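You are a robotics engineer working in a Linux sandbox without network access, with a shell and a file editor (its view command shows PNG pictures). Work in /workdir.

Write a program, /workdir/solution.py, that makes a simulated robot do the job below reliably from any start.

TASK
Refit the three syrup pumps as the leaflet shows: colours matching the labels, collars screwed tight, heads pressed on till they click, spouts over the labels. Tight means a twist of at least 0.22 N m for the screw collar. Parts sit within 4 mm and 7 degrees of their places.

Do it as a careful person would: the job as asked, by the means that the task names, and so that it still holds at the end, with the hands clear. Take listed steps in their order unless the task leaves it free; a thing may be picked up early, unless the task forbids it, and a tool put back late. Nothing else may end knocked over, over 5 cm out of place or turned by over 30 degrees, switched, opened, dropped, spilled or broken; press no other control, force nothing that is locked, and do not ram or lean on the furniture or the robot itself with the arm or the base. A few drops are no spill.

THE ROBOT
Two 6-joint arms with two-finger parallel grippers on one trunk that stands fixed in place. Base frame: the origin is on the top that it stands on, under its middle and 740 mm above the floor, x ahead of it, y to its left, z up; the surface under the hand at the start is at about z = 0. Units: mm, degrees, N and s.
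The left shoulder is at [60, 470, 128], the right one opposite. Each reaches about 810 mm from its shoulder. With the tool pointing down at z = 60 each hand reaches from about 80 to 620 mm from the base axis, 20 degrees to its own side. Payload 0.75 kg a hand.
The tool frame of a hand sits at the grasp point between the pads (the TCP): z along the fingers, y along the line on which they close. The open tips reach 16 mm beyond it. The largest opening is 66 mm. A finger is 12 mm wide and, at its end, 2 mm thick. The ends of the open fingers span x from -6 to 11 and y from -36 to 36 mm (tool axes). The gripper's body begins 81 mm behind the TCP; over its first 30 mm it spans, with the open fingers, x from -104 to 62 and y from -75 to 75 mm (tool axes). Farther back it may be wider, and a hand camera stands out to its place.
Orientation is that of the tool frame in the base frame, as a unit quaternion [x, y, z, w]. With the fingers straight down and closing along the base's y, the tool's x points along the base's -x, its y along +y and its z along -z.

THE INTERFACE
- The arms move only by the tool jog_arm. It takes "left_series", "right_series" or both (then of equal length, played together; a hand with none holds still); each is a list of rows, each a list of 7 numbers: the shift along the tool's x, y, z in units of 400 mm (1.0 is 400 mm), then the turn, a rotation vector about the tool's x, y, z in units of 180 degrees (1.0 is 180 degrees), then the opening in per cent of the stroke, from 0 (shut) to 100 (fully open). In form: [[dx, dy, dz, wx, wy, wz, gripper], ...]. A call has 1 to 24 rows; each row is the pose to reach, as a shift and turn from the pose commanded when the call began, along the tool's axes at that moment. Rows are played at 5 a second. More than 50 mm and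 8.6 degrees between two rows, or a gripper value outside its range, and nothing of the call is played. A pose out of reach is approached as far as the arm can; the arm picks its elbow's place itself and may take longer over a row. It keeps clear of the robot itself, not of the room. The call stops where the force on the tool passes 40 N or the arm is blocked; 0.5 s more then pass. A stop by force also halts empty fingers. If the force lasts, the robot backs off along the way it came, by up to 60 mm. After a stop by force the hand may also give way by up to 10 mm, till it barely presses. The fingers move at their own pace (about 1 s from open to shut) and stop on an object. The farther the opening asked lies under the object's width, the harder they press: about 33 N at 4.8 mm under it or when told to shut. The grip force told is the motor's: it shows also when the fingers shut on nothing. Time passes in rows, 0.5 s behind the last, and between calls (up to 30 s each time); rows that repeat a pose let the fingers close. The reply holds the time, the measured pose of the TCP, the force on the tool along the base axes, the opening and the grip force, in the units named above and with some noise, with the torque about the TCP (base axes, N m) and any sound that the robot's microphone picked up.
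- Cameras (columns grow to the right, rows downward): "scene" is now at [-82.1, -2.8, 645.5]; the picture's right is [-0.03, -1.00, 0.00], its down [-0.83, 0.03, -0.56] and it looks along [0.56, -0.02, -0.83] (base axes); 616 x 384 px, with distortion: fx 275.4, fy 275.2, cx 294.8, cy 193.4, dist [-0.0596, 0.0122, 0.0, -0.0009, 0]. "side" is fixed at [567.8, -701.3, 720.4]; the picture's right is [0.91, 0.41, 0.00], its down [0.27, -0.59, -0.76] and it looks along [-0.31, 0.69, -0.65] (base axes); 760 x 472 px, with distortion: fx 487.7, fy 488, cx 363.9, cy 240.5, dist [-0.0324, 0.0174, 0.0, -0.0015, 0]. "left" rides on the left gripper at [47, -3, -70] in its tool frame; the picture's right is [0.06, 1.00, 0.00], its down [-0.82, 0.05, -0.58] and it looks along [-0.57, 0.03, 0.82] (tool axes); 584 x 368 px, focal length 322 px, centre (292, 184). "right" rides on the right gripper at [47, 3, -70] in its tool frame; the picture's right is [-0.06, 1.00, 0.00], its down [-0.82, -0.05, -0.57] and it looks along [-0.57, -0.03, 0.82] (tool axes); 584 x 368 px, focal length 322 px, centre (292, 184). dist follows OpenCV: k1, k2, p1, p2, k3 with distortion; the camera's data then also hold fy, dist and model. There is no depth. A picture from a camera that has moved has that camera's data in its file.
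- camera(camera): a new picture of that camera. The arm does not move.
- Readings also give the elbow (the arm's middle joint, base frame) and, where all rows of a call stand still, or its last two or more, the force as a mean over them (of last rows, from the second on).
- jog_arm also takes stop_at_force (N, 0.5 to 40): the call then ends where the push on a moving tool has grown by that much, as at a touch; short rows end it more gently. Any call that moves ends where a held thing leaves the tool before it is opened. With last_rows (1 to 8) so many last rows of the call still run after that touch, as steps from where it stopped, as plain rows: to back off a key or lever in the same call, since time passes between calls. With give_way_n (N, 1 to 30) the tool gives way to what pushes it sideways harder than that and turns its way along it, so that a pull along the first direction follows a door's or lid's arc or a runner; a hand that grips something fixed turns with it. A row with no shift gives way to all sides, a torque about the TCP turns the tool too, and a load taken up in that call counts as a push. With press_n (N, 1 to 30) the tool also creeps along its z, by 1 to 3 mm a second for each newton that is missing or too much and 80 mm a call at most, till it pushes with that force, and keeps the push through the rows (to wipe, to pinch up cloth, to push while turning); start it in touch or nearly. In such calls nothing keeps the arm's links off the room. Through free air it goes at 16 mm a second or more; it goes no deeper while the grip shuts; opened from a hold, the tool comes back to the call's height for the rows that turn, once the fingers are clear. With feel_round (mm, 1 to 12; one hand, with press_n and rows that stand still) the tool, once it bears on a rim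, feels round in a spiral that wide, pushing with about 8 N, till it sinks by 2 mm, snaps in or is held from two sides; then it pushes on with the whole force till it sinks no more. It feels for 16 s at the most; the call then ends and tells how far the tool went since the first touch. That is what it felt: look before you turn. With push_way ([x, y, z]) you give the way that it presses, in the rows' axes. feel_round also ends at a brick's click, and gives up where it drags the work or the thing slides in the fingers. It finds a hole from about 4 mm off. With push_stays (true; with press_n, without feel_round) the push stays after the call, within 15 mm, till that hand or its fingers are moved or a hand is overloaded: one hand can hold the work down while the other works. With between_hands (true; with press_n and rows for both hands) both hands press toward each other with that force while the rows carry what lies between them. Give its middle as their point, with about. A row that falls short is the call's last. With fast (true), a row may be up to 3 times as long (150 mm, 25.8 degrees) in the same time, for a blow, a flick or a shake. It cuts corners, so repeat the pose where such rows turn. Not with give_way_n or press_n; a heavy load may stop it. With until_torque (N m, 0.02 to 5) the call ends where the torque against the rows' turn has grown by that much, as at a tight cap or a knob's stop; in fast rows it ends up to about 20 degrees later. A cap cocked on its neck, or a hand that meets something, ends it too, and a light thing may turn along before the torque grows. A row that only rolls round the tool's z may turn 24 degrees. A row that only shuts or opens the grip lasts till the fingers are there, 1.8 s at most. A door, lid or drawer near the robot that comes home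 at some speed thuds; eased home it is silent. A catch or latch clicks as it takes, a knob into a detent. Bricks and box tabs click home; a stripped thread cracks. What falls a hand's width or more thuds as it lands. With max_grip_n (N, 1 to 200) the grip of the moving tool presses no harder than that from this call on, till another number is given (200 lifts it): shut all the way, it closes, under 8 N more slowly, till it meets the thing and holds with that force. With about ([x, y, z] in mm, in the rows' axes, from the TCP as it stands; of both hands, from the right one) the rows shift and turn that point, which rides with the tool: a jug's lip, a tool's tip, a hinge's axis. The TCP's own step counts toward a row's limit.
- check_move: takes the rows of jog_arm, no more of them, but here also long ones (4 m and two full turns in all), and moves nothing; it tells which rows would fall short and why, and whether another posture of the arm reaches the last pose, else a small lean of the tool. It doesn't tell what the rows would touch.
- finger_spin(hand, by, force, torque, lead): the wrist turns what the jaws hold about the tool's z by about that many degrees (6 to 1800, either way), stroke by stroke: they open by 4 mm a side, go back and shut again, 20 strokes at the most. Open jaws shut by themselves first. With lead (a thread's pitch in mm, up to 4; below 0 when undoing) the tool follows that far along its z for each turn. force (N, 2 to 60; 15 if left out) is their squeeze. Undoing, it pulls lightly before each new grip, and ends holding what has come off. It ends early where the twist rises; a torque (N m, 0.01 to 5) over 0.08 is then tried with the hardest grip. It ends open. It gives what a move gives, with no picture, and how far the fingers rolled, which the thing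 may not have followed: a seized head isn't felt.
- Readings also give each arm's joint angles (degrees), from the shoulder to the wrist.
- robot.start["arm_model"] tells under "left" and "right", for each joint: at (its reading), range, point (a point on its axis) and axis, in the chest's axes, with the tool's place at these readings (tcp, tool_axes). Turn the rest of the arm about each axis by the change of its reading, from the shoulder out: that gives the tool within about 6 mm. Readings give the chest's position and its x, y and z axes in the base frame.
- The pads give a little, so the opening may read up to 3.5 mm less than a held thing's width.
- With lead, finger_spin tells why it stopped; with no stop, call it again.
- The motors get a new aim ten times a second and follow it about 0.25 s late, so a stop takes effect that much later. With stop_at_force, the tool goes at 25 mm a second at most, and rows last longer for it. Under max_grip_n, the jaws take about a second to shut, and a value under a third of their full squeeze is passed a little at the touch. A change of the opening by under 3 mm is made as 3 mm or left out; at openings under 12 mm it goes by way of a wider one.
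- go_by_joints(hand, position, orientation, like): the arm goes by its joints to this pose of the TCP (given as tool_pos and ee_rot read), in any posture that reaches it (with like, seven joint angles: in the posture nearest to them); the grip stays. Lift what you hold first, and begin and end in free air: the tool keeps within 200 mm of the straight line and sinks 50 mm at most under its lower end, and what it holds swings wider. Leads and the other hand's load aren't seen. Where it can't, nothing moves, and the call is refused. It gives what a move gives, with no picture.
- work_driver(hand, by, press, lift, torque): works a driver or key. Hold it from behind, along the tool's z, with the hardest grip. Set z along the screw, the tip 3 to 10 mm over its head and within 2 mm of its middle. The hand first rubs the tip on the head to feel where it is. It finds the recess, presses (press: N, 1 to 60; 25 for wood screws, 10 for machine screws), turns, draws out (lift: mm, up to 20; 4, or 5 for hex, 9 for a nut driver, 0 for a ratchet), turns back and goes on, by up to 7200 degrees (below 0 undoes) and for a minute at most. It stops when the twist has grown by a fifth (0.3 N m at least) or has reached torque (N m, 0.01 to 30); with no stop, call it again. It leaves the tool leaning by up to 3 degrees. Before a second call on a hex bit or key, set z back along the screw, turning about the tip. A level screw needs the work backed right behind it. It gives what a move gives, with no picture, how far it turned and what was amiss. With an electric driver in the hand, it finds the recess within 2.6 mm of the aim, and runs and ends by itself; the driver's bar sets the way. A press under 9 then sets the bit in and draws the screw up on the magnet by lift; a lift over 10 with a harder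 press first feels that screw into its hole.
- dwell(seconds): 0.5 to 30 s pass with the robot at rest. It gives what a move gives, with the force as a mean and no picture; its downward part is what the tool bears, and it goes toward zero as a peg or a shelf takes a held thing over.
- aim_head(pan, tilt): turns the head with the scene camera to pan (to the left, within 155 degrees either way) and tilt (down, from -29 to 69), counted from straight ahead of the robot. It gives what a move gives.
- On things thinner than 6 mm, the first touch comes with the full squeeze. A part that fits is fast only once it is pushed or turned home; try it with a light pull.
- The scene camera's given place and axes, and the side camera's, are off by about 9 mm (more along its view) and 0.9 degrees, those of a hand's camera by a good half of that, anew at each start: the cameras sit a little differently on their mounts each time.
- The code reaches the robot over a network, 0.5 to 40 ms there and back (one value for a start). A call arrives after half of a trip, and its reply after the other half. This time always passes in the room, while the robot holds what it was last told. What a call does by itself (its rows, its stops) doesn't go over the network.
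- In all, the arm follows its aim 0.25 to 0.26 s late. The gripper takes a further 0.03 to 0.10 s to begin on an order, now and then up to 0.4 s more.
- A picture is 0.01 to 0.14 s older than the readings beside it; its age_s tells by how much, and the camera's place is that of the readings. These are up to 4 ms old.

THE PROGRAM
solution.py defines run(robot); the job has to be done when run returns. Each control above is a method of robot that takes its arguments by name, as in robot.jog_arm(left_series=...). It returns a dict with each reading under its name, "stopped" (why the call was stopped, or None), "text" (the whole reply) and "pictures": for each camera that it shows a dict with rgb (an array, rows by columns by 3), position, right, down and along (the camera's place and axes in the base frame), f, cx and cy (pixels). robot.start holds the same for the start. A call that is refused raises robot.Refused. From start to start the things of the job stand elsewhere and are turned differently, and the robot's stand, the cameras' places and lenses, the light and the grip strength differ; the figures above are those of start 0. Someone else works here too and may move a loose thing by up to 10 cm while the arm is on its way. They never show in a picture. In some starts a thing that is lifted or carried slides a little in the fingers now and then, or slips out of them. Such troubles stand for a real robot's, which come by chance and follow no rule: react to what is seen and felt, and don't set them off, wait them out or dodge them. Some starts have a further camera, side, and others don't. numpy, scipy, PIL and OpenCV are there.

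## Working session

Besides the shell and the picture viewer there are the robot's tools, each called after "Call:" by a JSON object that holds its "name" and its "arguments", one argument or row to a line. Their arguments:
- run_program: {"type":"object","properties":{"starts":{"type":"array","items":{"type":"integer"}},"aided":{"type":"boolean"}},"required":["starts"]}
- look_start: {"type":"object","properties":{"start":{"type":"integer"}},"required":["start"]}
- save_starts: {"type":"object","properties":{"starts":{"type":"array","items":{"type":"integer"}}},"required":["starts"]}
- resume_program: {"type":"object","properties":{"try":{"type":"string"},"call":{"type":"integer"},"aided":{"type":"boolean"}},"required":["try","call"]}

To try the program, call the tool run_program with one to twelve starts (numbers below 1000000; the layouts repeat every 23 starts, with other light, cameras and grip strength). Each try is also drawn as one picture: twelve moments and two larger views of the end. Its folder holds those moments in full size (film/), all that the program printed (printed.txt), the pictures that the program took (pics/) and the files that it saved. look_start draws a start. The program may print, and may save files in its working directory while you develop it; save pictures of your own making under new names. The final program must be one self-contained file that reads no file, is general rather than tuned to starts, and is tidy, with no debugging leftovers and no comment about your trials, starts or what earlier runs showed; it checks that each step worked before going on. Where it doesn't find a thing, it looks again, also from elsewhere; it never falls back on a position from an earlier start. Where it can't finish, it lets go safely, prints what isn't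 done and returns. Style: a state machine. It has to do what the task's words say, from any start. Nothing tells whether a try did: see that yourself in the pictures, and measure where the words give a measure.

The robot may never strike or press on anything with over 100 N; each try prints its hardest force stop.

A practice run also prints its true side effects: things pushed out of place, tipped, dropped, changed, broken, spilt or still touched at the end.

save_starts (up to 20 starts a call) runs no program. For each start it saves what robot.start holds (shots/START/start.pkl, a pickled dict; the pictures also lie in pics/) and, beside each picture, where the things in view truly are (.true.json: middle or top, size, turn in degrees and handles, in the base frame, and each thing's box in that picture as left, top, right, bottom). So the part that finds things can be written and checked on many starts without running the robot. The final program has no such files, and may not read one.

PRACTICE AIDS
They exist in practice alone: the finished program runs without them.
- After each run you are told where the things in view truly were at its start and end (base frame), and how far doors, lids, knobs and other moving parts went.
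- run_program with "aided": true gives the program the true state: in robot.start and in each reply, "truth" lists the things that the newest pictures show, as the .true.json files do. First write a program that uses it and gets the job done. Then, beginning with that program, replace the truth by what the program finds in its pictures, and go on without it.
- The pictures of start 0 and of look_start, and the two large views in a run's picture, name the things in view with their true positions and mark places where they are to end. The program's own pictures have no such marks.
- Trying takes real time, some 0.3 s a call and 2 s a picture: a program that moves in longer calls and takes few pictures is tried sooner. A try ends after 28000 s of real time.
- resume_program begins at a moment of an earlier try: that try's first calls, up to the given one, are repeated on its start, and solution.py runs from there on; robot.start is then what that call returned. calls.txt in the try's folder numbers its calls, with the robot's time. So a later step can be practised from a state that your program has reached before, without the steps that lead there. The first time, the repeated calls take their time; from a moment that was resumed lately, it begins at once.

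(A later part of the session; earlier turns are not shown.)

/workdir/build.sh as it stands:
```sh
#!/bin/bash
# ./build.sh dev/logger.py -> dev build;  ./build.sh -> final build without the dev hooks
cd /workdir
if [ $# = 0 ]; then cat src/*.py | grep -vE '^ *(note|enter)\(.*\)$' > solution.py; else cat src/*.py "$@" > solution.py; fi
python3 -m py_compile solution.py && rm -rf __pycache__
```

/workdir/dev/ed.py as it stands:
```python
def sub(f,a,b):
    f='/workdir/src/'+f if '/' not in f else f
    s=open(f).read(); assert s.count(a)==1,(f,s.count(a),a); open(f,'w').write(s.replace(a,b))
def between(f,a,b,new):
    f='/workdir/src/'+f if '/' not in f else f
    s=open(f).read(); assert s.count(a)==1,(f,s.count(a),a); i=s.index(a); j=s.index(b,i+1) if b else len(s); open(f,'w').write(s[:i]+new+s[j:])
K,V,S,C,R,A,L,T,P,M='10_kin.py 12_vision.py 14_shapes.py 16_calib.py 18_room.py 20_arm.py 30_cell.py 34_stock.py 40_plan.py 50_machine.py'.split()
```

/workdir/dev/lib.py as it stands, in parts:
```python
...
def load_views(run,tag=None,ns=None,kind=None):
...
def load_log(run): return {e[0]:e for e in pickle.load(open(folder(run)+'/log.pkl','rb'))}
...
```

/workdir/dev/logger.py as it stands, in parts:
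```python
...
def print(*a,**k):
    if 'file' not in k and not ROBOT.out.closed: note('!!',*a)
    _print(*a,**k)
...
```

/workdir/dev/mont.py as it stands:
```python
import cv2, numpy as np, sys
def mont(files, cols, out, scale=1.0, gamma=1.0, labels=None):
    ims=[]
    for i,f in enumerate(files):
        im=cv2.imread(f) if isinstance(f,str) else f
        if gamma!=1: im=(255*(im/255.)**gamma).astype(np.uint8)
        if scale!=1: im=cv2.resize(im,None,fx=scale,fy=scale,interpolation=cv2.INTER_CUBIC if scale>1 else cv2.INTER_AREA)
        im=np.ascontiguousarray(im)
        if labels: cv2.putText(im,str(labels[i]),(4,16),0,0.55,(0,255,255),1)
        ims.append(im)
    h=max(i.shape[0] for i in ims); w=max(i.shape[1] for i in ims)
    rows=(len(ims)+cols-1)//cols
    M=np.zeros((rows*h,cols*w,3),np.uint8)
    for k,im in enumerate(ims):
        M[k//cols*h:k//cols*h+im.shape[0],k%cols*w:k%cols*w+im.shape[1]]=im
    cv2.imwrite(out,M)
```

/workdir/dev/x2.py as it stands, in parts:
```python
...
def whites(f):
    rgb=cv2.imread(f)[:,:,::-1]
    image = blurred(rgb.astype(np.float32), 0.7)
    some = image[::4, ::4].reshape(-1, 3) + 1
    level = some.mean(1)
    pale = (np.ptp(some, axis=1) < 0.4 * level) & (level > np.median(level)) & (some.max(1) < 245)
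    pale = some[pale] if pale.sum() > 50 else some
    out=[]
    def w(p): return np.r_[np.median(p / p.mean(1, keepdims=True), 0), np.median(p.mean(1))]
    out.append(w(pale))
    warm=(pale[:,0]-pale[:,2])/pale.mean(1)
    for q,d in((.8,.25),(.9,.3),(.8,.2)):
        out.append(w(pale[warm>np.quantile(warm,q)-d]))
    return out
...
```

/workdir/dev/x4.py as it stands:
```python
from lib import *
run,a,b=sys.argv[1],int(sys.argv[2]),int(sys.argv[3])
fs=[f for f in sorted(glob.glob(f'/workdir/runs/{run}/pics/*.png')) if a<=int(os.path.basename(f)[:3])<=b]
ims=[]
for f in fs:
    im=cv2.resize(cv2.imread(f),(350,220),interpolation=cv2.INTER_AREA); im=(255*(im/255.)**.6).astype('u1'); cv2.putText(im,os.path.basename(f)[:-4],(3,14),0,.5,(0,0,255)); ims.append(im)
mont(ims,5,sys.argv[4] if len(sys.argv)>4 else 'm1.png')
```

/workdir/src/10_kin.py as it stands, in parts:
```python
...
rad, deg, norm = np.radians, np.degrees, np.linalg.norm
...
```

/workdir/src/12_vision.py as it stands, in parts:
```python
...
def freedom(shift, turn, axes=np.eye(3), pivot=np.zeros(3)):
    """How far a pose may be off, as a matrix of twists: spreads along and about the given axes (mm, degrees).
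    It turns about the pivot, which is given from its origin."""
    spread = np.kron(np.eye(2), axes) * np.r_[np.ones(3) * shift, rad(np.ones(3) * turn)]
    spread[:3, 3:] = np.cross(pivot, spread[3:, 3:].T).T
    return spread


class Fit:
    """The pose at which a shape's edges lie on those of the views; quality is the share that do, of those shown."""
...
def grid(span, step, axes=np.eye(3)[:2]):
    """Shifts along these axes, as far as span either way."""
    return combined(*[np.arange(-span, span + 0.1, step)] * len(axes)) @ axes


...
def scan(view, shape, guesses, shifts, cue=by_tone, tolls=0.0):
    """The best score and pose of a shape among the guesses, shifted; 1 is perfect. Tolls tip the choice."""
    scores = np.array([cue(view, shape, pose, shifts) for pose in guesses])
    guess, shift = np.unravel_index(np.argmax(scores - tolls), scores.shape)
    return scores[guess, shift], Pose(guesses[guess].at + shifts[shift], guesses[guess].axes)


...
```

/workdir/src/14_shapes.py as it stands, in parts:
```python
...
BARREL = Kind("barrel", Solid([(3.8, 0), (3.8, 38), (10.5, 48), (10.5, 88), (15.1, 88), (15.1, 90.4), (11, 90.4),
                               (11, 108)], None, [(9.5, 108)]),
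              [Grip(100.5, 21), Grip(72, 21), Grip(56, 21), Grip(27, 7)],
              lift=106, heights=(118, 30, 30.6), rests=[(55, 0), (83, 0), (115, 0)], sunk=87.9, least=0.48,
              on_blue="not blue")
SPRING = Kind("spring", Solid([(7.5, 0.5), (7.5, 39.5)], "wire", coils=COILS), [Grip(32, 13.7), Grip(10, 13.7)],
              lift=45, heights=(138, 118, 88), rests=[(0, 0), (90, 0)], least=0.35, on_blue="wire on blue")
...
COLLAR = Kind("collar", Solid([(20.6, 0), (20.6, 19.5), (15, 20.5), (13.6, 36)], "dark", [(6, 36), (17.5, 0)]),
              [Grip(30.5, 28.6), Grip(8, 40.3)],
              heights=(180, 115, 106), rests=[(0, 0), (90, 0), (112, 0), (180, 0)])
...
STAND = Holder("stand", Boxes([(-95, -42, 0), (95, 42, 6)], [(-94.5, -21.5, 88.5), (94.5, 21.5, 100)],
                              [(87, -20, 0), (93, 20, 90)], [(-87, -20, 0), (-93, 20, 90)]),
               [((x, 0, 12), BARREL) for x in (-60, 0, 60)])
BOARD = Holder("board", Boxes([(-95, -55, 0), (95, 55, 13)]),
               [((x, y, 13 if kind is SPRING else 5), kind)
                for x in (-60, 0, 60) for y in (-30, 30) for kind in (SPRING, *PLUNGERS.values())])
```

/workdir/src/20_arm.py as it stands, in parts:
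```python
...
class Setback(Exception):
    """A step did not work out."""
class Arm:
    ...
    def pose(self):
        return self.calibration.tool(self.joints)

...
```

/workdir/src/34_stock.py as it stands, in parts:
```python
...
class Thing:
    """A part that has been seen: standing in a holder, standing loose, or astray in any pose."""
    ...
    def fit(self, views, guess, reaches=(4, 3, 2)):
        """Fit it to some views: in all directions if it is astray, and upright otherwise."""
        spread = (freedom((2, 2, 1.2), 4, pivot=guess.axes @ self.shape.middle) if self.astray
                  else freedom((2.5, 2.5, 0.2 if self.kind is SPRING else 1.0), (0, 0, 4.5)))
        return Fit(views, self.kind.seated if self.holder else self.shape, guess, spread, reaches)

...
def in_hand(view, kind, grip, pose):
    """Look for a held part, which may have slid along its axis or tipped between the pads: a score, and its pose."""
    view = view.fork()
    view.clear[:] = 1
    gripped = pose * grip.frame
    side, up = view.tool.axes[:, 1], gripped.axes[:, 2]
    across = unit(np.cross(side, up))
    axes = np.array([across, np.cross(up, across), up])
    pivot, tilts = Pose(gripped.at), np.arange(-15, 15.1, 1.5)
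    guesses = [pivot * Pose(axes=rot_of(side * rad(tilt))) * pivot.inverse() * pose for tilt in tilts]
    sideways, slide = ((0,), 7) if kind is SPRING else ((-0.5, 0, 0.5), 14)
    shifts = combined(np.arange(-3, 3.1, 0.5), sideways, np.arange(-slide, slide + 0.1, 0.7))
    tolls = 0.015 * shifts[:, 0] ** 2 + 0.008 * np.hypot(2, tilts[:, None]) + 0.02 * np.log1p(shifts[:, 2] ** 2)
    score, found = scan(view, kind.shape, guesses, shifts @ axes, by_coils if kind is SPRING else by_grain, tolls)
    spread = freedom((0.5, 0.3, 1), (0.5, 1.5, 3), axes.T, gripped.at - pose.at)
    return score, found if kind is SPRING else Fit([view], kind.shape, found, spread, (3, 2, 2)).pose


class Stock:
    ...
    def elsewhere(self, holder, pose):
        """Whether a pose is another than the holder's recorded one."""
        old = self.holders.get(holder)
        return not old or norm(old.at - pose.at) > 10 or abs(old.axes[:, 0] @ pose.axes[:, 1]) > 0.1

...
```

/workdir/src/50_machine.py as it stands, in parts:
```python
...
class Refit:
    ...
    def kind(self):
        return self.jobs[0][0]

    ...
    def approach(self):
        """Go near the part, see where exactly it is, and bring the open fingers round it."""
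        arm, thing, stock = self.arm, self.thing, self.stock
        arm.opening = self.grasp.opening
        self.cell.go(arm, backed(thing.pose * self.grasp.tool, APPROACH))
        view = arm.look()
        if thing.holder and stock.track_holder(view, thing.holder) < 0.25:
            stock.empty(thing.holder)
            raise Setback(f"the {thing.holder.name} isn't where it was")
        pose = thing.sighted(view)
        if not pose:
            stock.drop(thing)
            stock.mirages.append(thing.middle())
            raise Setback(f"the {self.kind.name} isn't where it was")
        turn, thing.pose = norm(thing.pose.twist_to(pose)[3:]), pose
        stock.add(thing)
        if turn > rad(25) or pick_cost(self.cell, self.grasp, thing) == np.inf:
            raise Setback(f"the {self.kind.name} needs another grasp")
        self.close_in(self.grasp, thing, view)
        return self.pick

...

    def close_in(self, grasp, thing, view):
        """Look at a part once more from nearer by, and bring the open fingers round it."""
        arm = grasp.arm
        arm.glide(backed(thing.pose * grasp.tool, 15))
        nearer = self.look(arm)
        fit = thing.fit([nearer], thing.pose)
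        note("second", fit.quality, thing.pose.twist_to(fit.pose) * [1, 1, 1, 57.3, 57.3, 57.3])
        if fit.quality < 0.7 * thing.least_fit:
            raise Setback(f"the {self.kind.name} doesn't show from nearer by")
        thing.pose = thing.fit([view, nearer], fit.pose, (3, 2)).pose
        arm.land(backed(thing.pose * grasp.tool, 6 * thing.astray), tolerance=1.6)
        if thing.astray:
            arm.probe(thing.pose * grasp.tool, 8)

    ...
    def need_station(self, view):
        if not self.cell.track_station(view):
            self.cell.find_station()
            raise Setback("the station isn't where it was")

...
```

View /workdir/dev/m1.png

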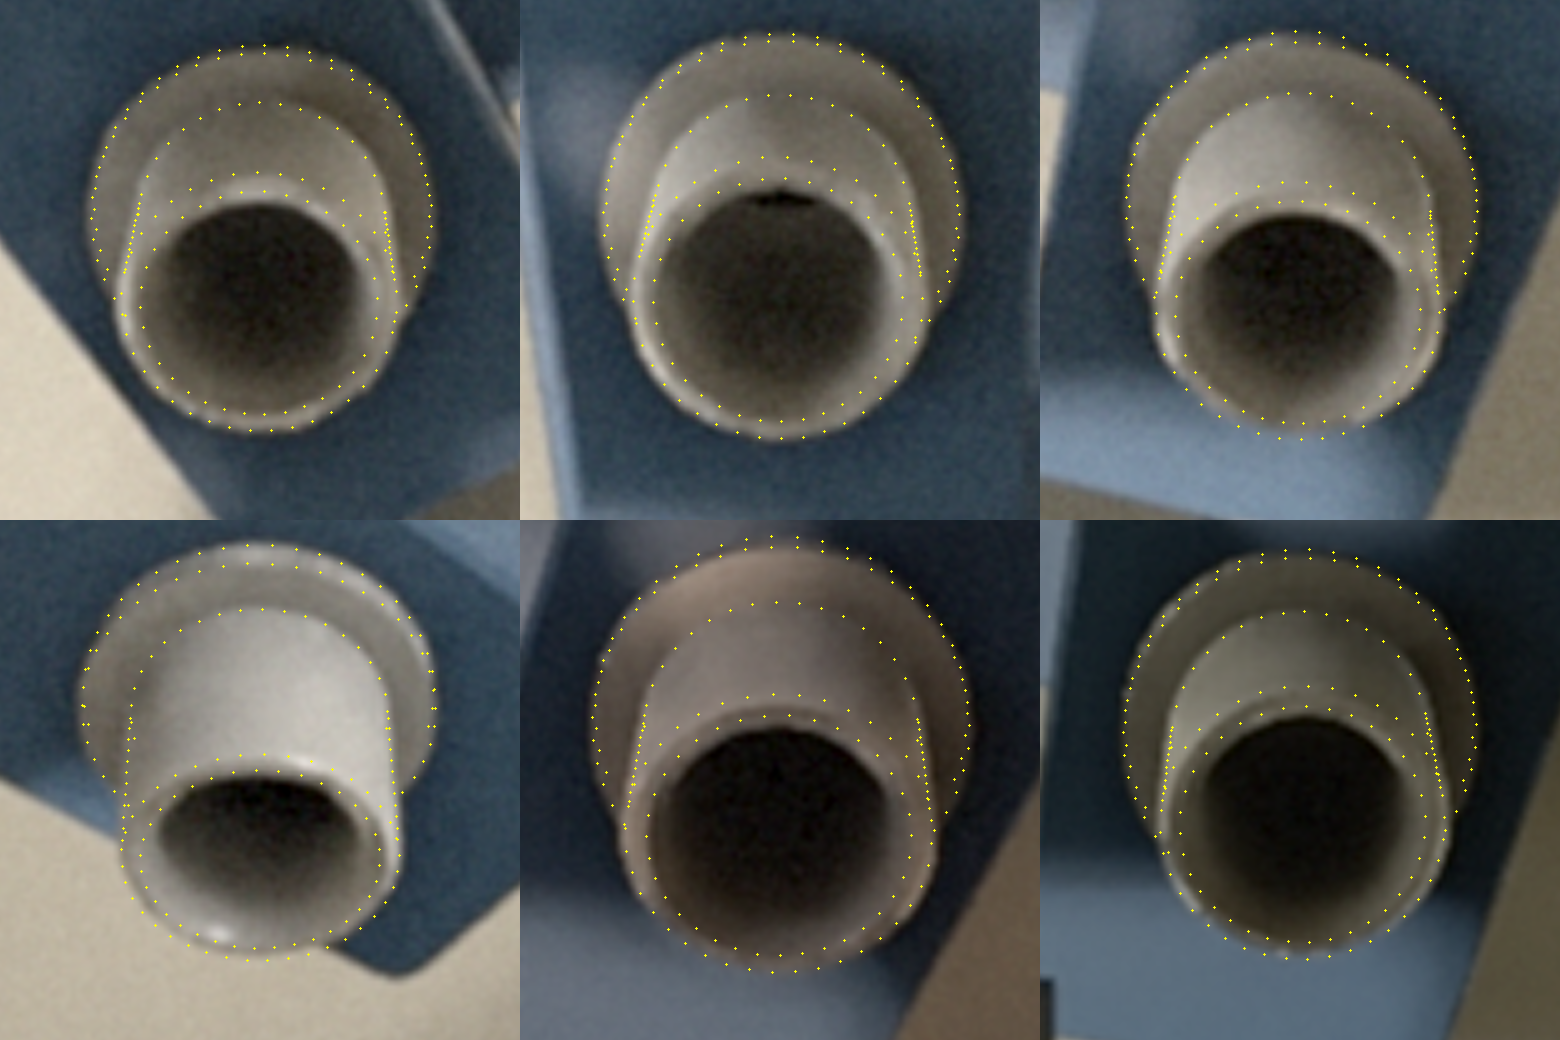

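```bash
cd /workdir/dev; python3 - <<'EOF'
from ed import *
sub(T,'''        spread = (freedom((2, 2, 1.2), 4, pivot=guess.axes @ self.shape.middle) if self.astray
                  else freedom((2.5, 2.5, 0.2 if self.kind is SPRING else 1.0), (0, 0, 4.5)))
''','''        spin = 4.5 if self.shape.spout else 0
        if self.astray:
            spread = freedom((2, 2, 1.2), 0) + freedom(0, (4, 4, spin), guess.axes, guess.axes @ self.shape.middle)
        else:
            spread = freedom((2.5, 2.5, 0.2 if self.kind is SPRING else 1.0), (0, 0, spin))
''')
sub(T,"freedom((0.5, 0.3, 1), (0.5, 1.5, 3), axes.T,","freedom((0.5, 0.3, 1), (0.5, 1.5, 3 if kind.shape.spout else 0), axes.T,")
sub(V,'''        pale = some[pale] if pale.sum() > 50 else some
''','''        pale = some[pale] if pale.sum() > 50 else some
        warmth = (pale[:, 0] - pale[:, 2]) / pale.mean(1)
        pale = pale[warmth > np.quantile(warmth, 0.9) - 0.3]      # the sheen on a blue holder is pale, too
''')
EOF
cat > x7.py <<'EOF'
from lib import *
import collections
from multiprocessing import Pool
def note(*a): pass
import lib; lib.note=note
def old_fit(self, views, guess, reaches=(4, 3, 2)):
    spread = (freedom((2, 2, 1.2), 4, pivot=guess.axes @ self.shape.middle) if self.astray
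              else freedom((2.5, 2.5, 0.2 if self.kind is SPRING else 1.0), (0, 0, 4.5)))
    return Fit(views, self.kind.seated if self.holder else self.shape, guess, spread, reaches)
def one(F):
    out=[]; run=os.path.basename(F); log=load_log(run)
    for v in load_views(run,'approach'):
        if v.kind.shape.spout: continue
        k=v.kind; z=v.thing.at[2]; up=v.thing.axes[2,2]>0.99999
        holder=None if k is COLLAR or not up or z<3 else STAND if k is BARREL else BOARD
        t=Thing(k,v.thing,holder,astray=not up)
        shifts = grid(9 if t.astray else 15, 1.5)
        s,p=scan([v],t.shape,[t.pose],shifts,likeness,0.015*t.astray*norm(shifts,axis=1))
        a,b=old_fit(t,[v],p),t.fit([v],p)
        T=[np.array(x['centre']) for x in log[v.n][3].get('truth',[]) if k.name.split()[-1] in x['name']]
        c=min(T,key=lambda c:norm(c-a.pose(k.shape.middle)),default=np.zeros(3))
        out.append((k.name.split()[-1],t.astray,s,a.quality,b.quality,norm((a.pose(k.shape.middle)-c)[:2]),norm((b.pose(k.shape.middle)-c)[:2]),norm(a.pose(k.shape.middle)-b.pose(k.shape.middle)),run,v.n))
    return out
if __name__=='__main__':
    Fs=sorted(sum([glob.glob(f'/workdir/runs/{r}_*') for r in('027','028','029','031')],[]))
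    R=sum(Pool(2).map(one,Fs),[]); D=collections.defaultdict(list)
    for r in R:
        if r[2]>.3: D[r[:2]].append(r[2:8])
    for k in sorted(D):
        a=np.array(D[k]); q=[0,.02,.1,.5]
        print(k,len(a),'old q',np.quantile(a[:,1],q),'new q',np.quantile(a[:,2],q),'err old',np.quantile(a[:,3],[.5,.9]),'new',np.quantile(a[:,4],[.5,.9]),'diff',np.quantile(a[:,5],[.5,.9,1]))
    print([r for r in R if r[2]<=.3 and r[4]>.2])
EOF
time python3 x7.py
```

```text
('barrel', False) 252 old q [0.43 0.48 0.63 0.73] new q [0.47 0.56 0.66 0.74] err old [3.27 7.11] new [3.3  7.07] diff [0.03 0.44 2.83]
('collar', False) 236 old q [0.4  0.52 0.59 0.69] new q [0.38 0.5  0.59 0.69] err old [3.14 7.13] new [3.12 7.13] diff [0.03 0.14 1.  ]
('collar', True) 4 old q [0.63 0.64 0.65 0.71] new q [0.63 0.63 0.64 0.71] err old [2.66 4.17] new [2.65 4.17] diff [0.05 0.07 0.07]
('plunger', False) 218 old q [0.54 0.61 0.72 0.89] new q [0.54 0.62 0.72 0.89] err old [2.91 7.04] new [2.91 7.05] diff [0.01 0.06 0.88]
('plunger', True) 31 old q [0.45 0.5  0.59 0.78] new q [0.46 0.48 0.6  0.76] err old [2.45 8.65] new [2.45 8.65] diff [0.03 0.11 0.6 ]
('spring', False) 247 old q [0.54 0.61 0.66 0.76] new q [0.54 0.59 0.66 0.75] err old [3.05 7.36] new [3.02 7.37] diff [0.02 0.09 0.49]
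('spring', True) 4 old q [0.63 0.63 0.64 0.65] new q [0.65 0.65 0.66 0.67] err old [ 6.6  10.09] new [ 6.55 10.07] diff [0.09 0.11 0.12]
[('spring', True, np.float64(0.27904067542379696), 0.23529411764705882, 0.24509803921568626, np.float64(201.79599848594722), np.float64(201.79285253520305), np.float64(0.050091198620539616), '027_start56', 193), ('spring', True, np.float64(0.27989070149053386), 0.3431372549019608, 0.3333333333333333, np.float64(4.2966973398337815), np.float64(4.308309746879305), np.float64(0.019611356808895787), '027_start60', 213)]
real	0m50.348s
user	1m30.116s
sys	0m6.121s
```

```bash
cd /workdir/dev; ls ../runs/030_start90/pics/*.png | xargs -n1 basename | sed -n '70,140p' | tr '\n' ' '; python3 x4.py 030_start90 236 325
```

```text
245_scene.png 247_left.png 249_left.png 255_scene.png 257_left.png 259_left.png 265_scene.png 267_left.png 269_left.png 274_scene.png 276_left.png 278_left.png 281_left.png 285_left.png 288_left.png 290_left.png 297_left.png 299_right.png 301_right.png 310_right.png 318_right.png 323_left.png 325_left.png 330_left.png 338_left.png 345_left.png 348_left.png 350_left.png 356_left.png 364_left.png 366_left.png 368_left.png 373_left.png 379_left.png 383_left.png 416_left.png 420_right.png 422_right.png 428_right.png 436_right.png 440_left.png 490_left.png 494_right.png 496_right.png 502_right.png 509_right.png 512_right.png 544_right.png 546_right.png 548_right.png 553_right.png 563_left.png 565_left.png 570_left.png 581_left.png 583_left.png 585_left.png 592_left.png 598_left.png 611_left.png 614_right.png 616_right.png 624_scene.png 626_right.png 628_right.png 631_right.png 633_right.png 636_right.png 638_right.png 646_right.png 649_left.png 
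```

View /workdir/dev/m1.png

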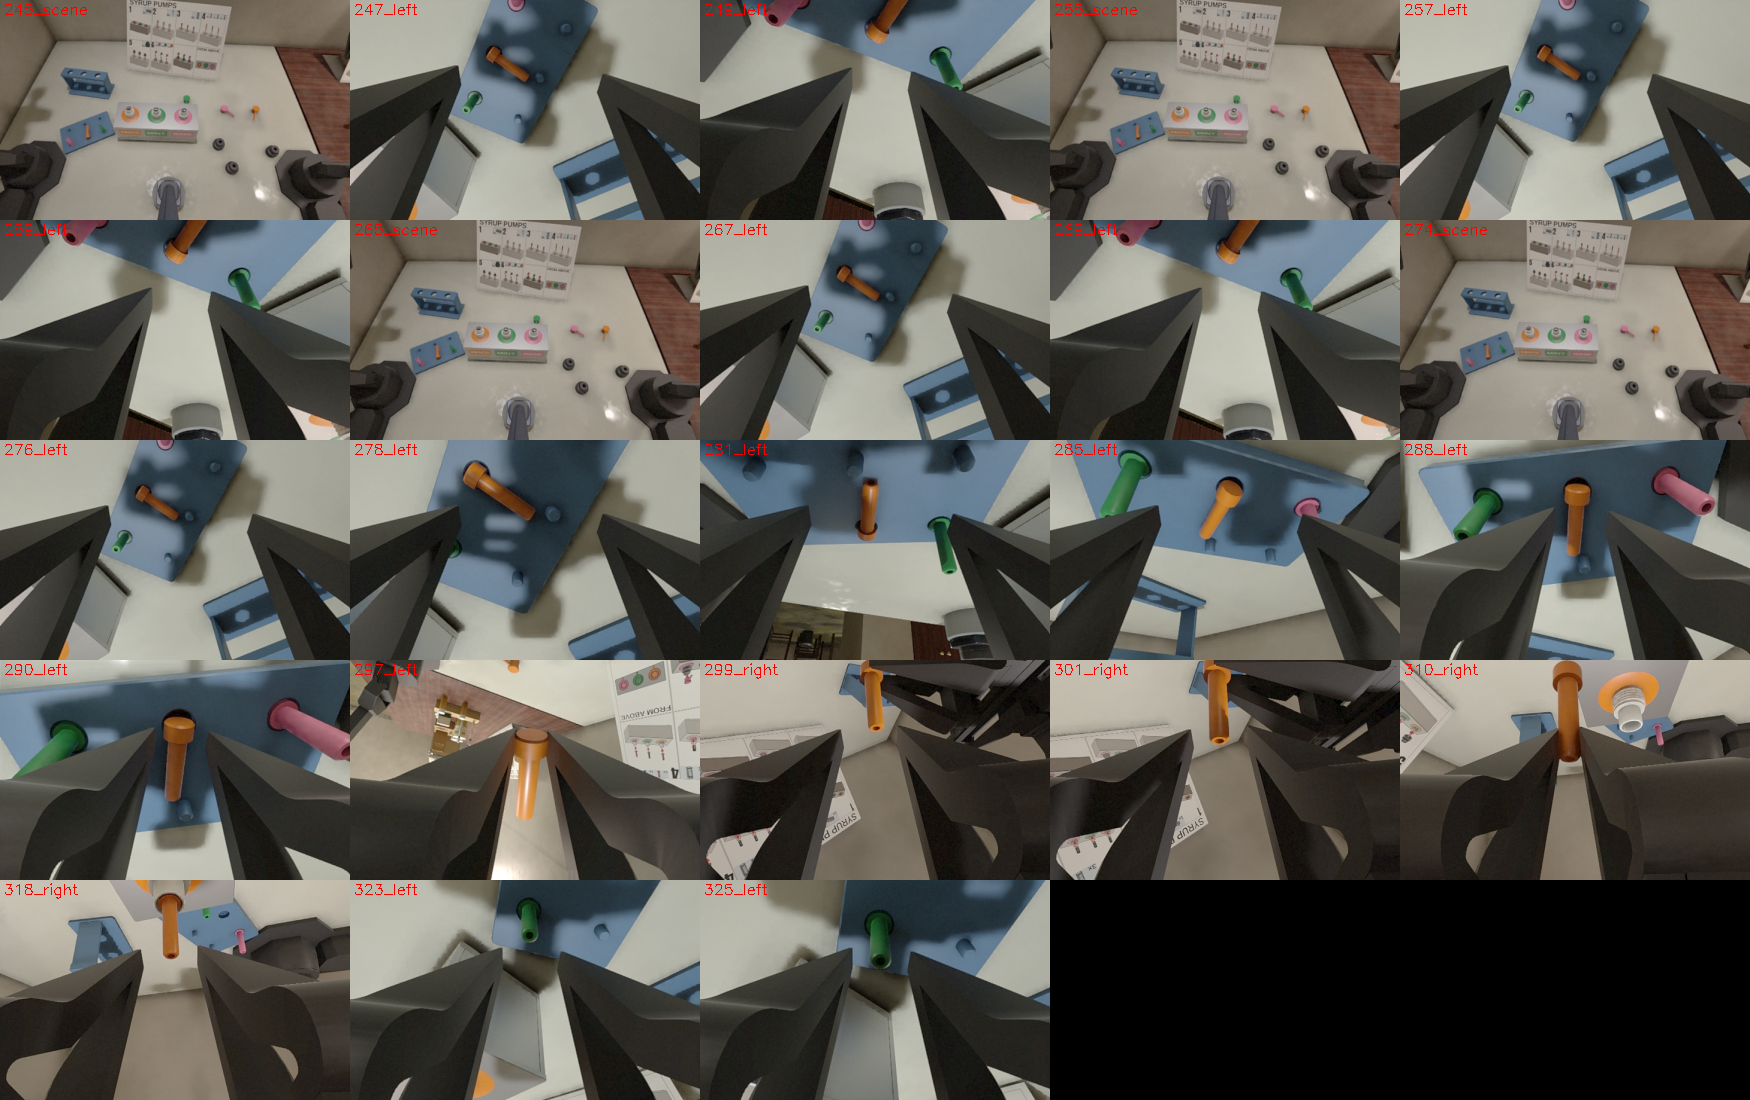

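```bash
cd /workdir/dev; python3 - <<'EOF'
from ed import *
sub(M,'''            raise Setback(f"the {thing.holder.name} isn't where it was")''','''            raise self.missing(thing.holder.name)''')
sub(M,'''            raise Setback(f"the {self.kind.name} isn't where it was")''','''            raise self.missing(self.kind.name)''')
sub(M,'''            raise Setback("the station isn't where it was")''','''            raise self.missing("station")''')
sub(M,'''    def close_in(self, grasp, thing, view):''','''    def missing(self, name):
        """The setback of not seeing something. Unless it is the part's first, the next look is from elsewhere."""
        if self.setbacks:
            self.arm.shunned.append(self.arm.joints)
        return Setback(f"the {name} isn't where it was")

    def close_in(self, grasp, thing, view):''')
EOF
grep -n -A8 "def need_station" ../src/50_machine.py
```

```text
488:    def need_station(self, view):
489-        if not self.cell.track_station(view):
490-            self.cell.find_station()
491-            raise self.missing("station")
492-
493-    def see_guide(self, view):
494-        """Find how far aside of its place the guide stands."""
495-        guide, seat = self.guide, self.seat(self.guide.seat)
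496-        shifts = grid(3, 0.5, square_to(seat(guide.shape.height * UP) - view.pose.at))
```

```bash
cd /workdir/dev; python3 - <<'EOF'
from ed import *
sub(M,'''            raise self.missing("station")''','''            raise Setback("the station isn't where it was")''')
sub(M,'''self.missing(thing.holder.name)''','''self.missing(thing.holder)''')
sub(M,'''self.missing(self.kind.name)''','''self.missing(self.kind)''')
sub(M,'''def missing(self, name):
        """The setback of not seeing something. Unless it is the part's first, the next look is from elsewhere."""''','''def missing(self, what):
        """The setback of not seeing a part or a holder. After more than one, the next look is from elsewhere."""''')
sub(M,'''Setback(f"the {name} isn't where it was")''','''Setback(f"the {what.name} isn't where it was")''')
EOF
cd ..; ./build.sh dev/logger.py
```

```text
(no output)
```

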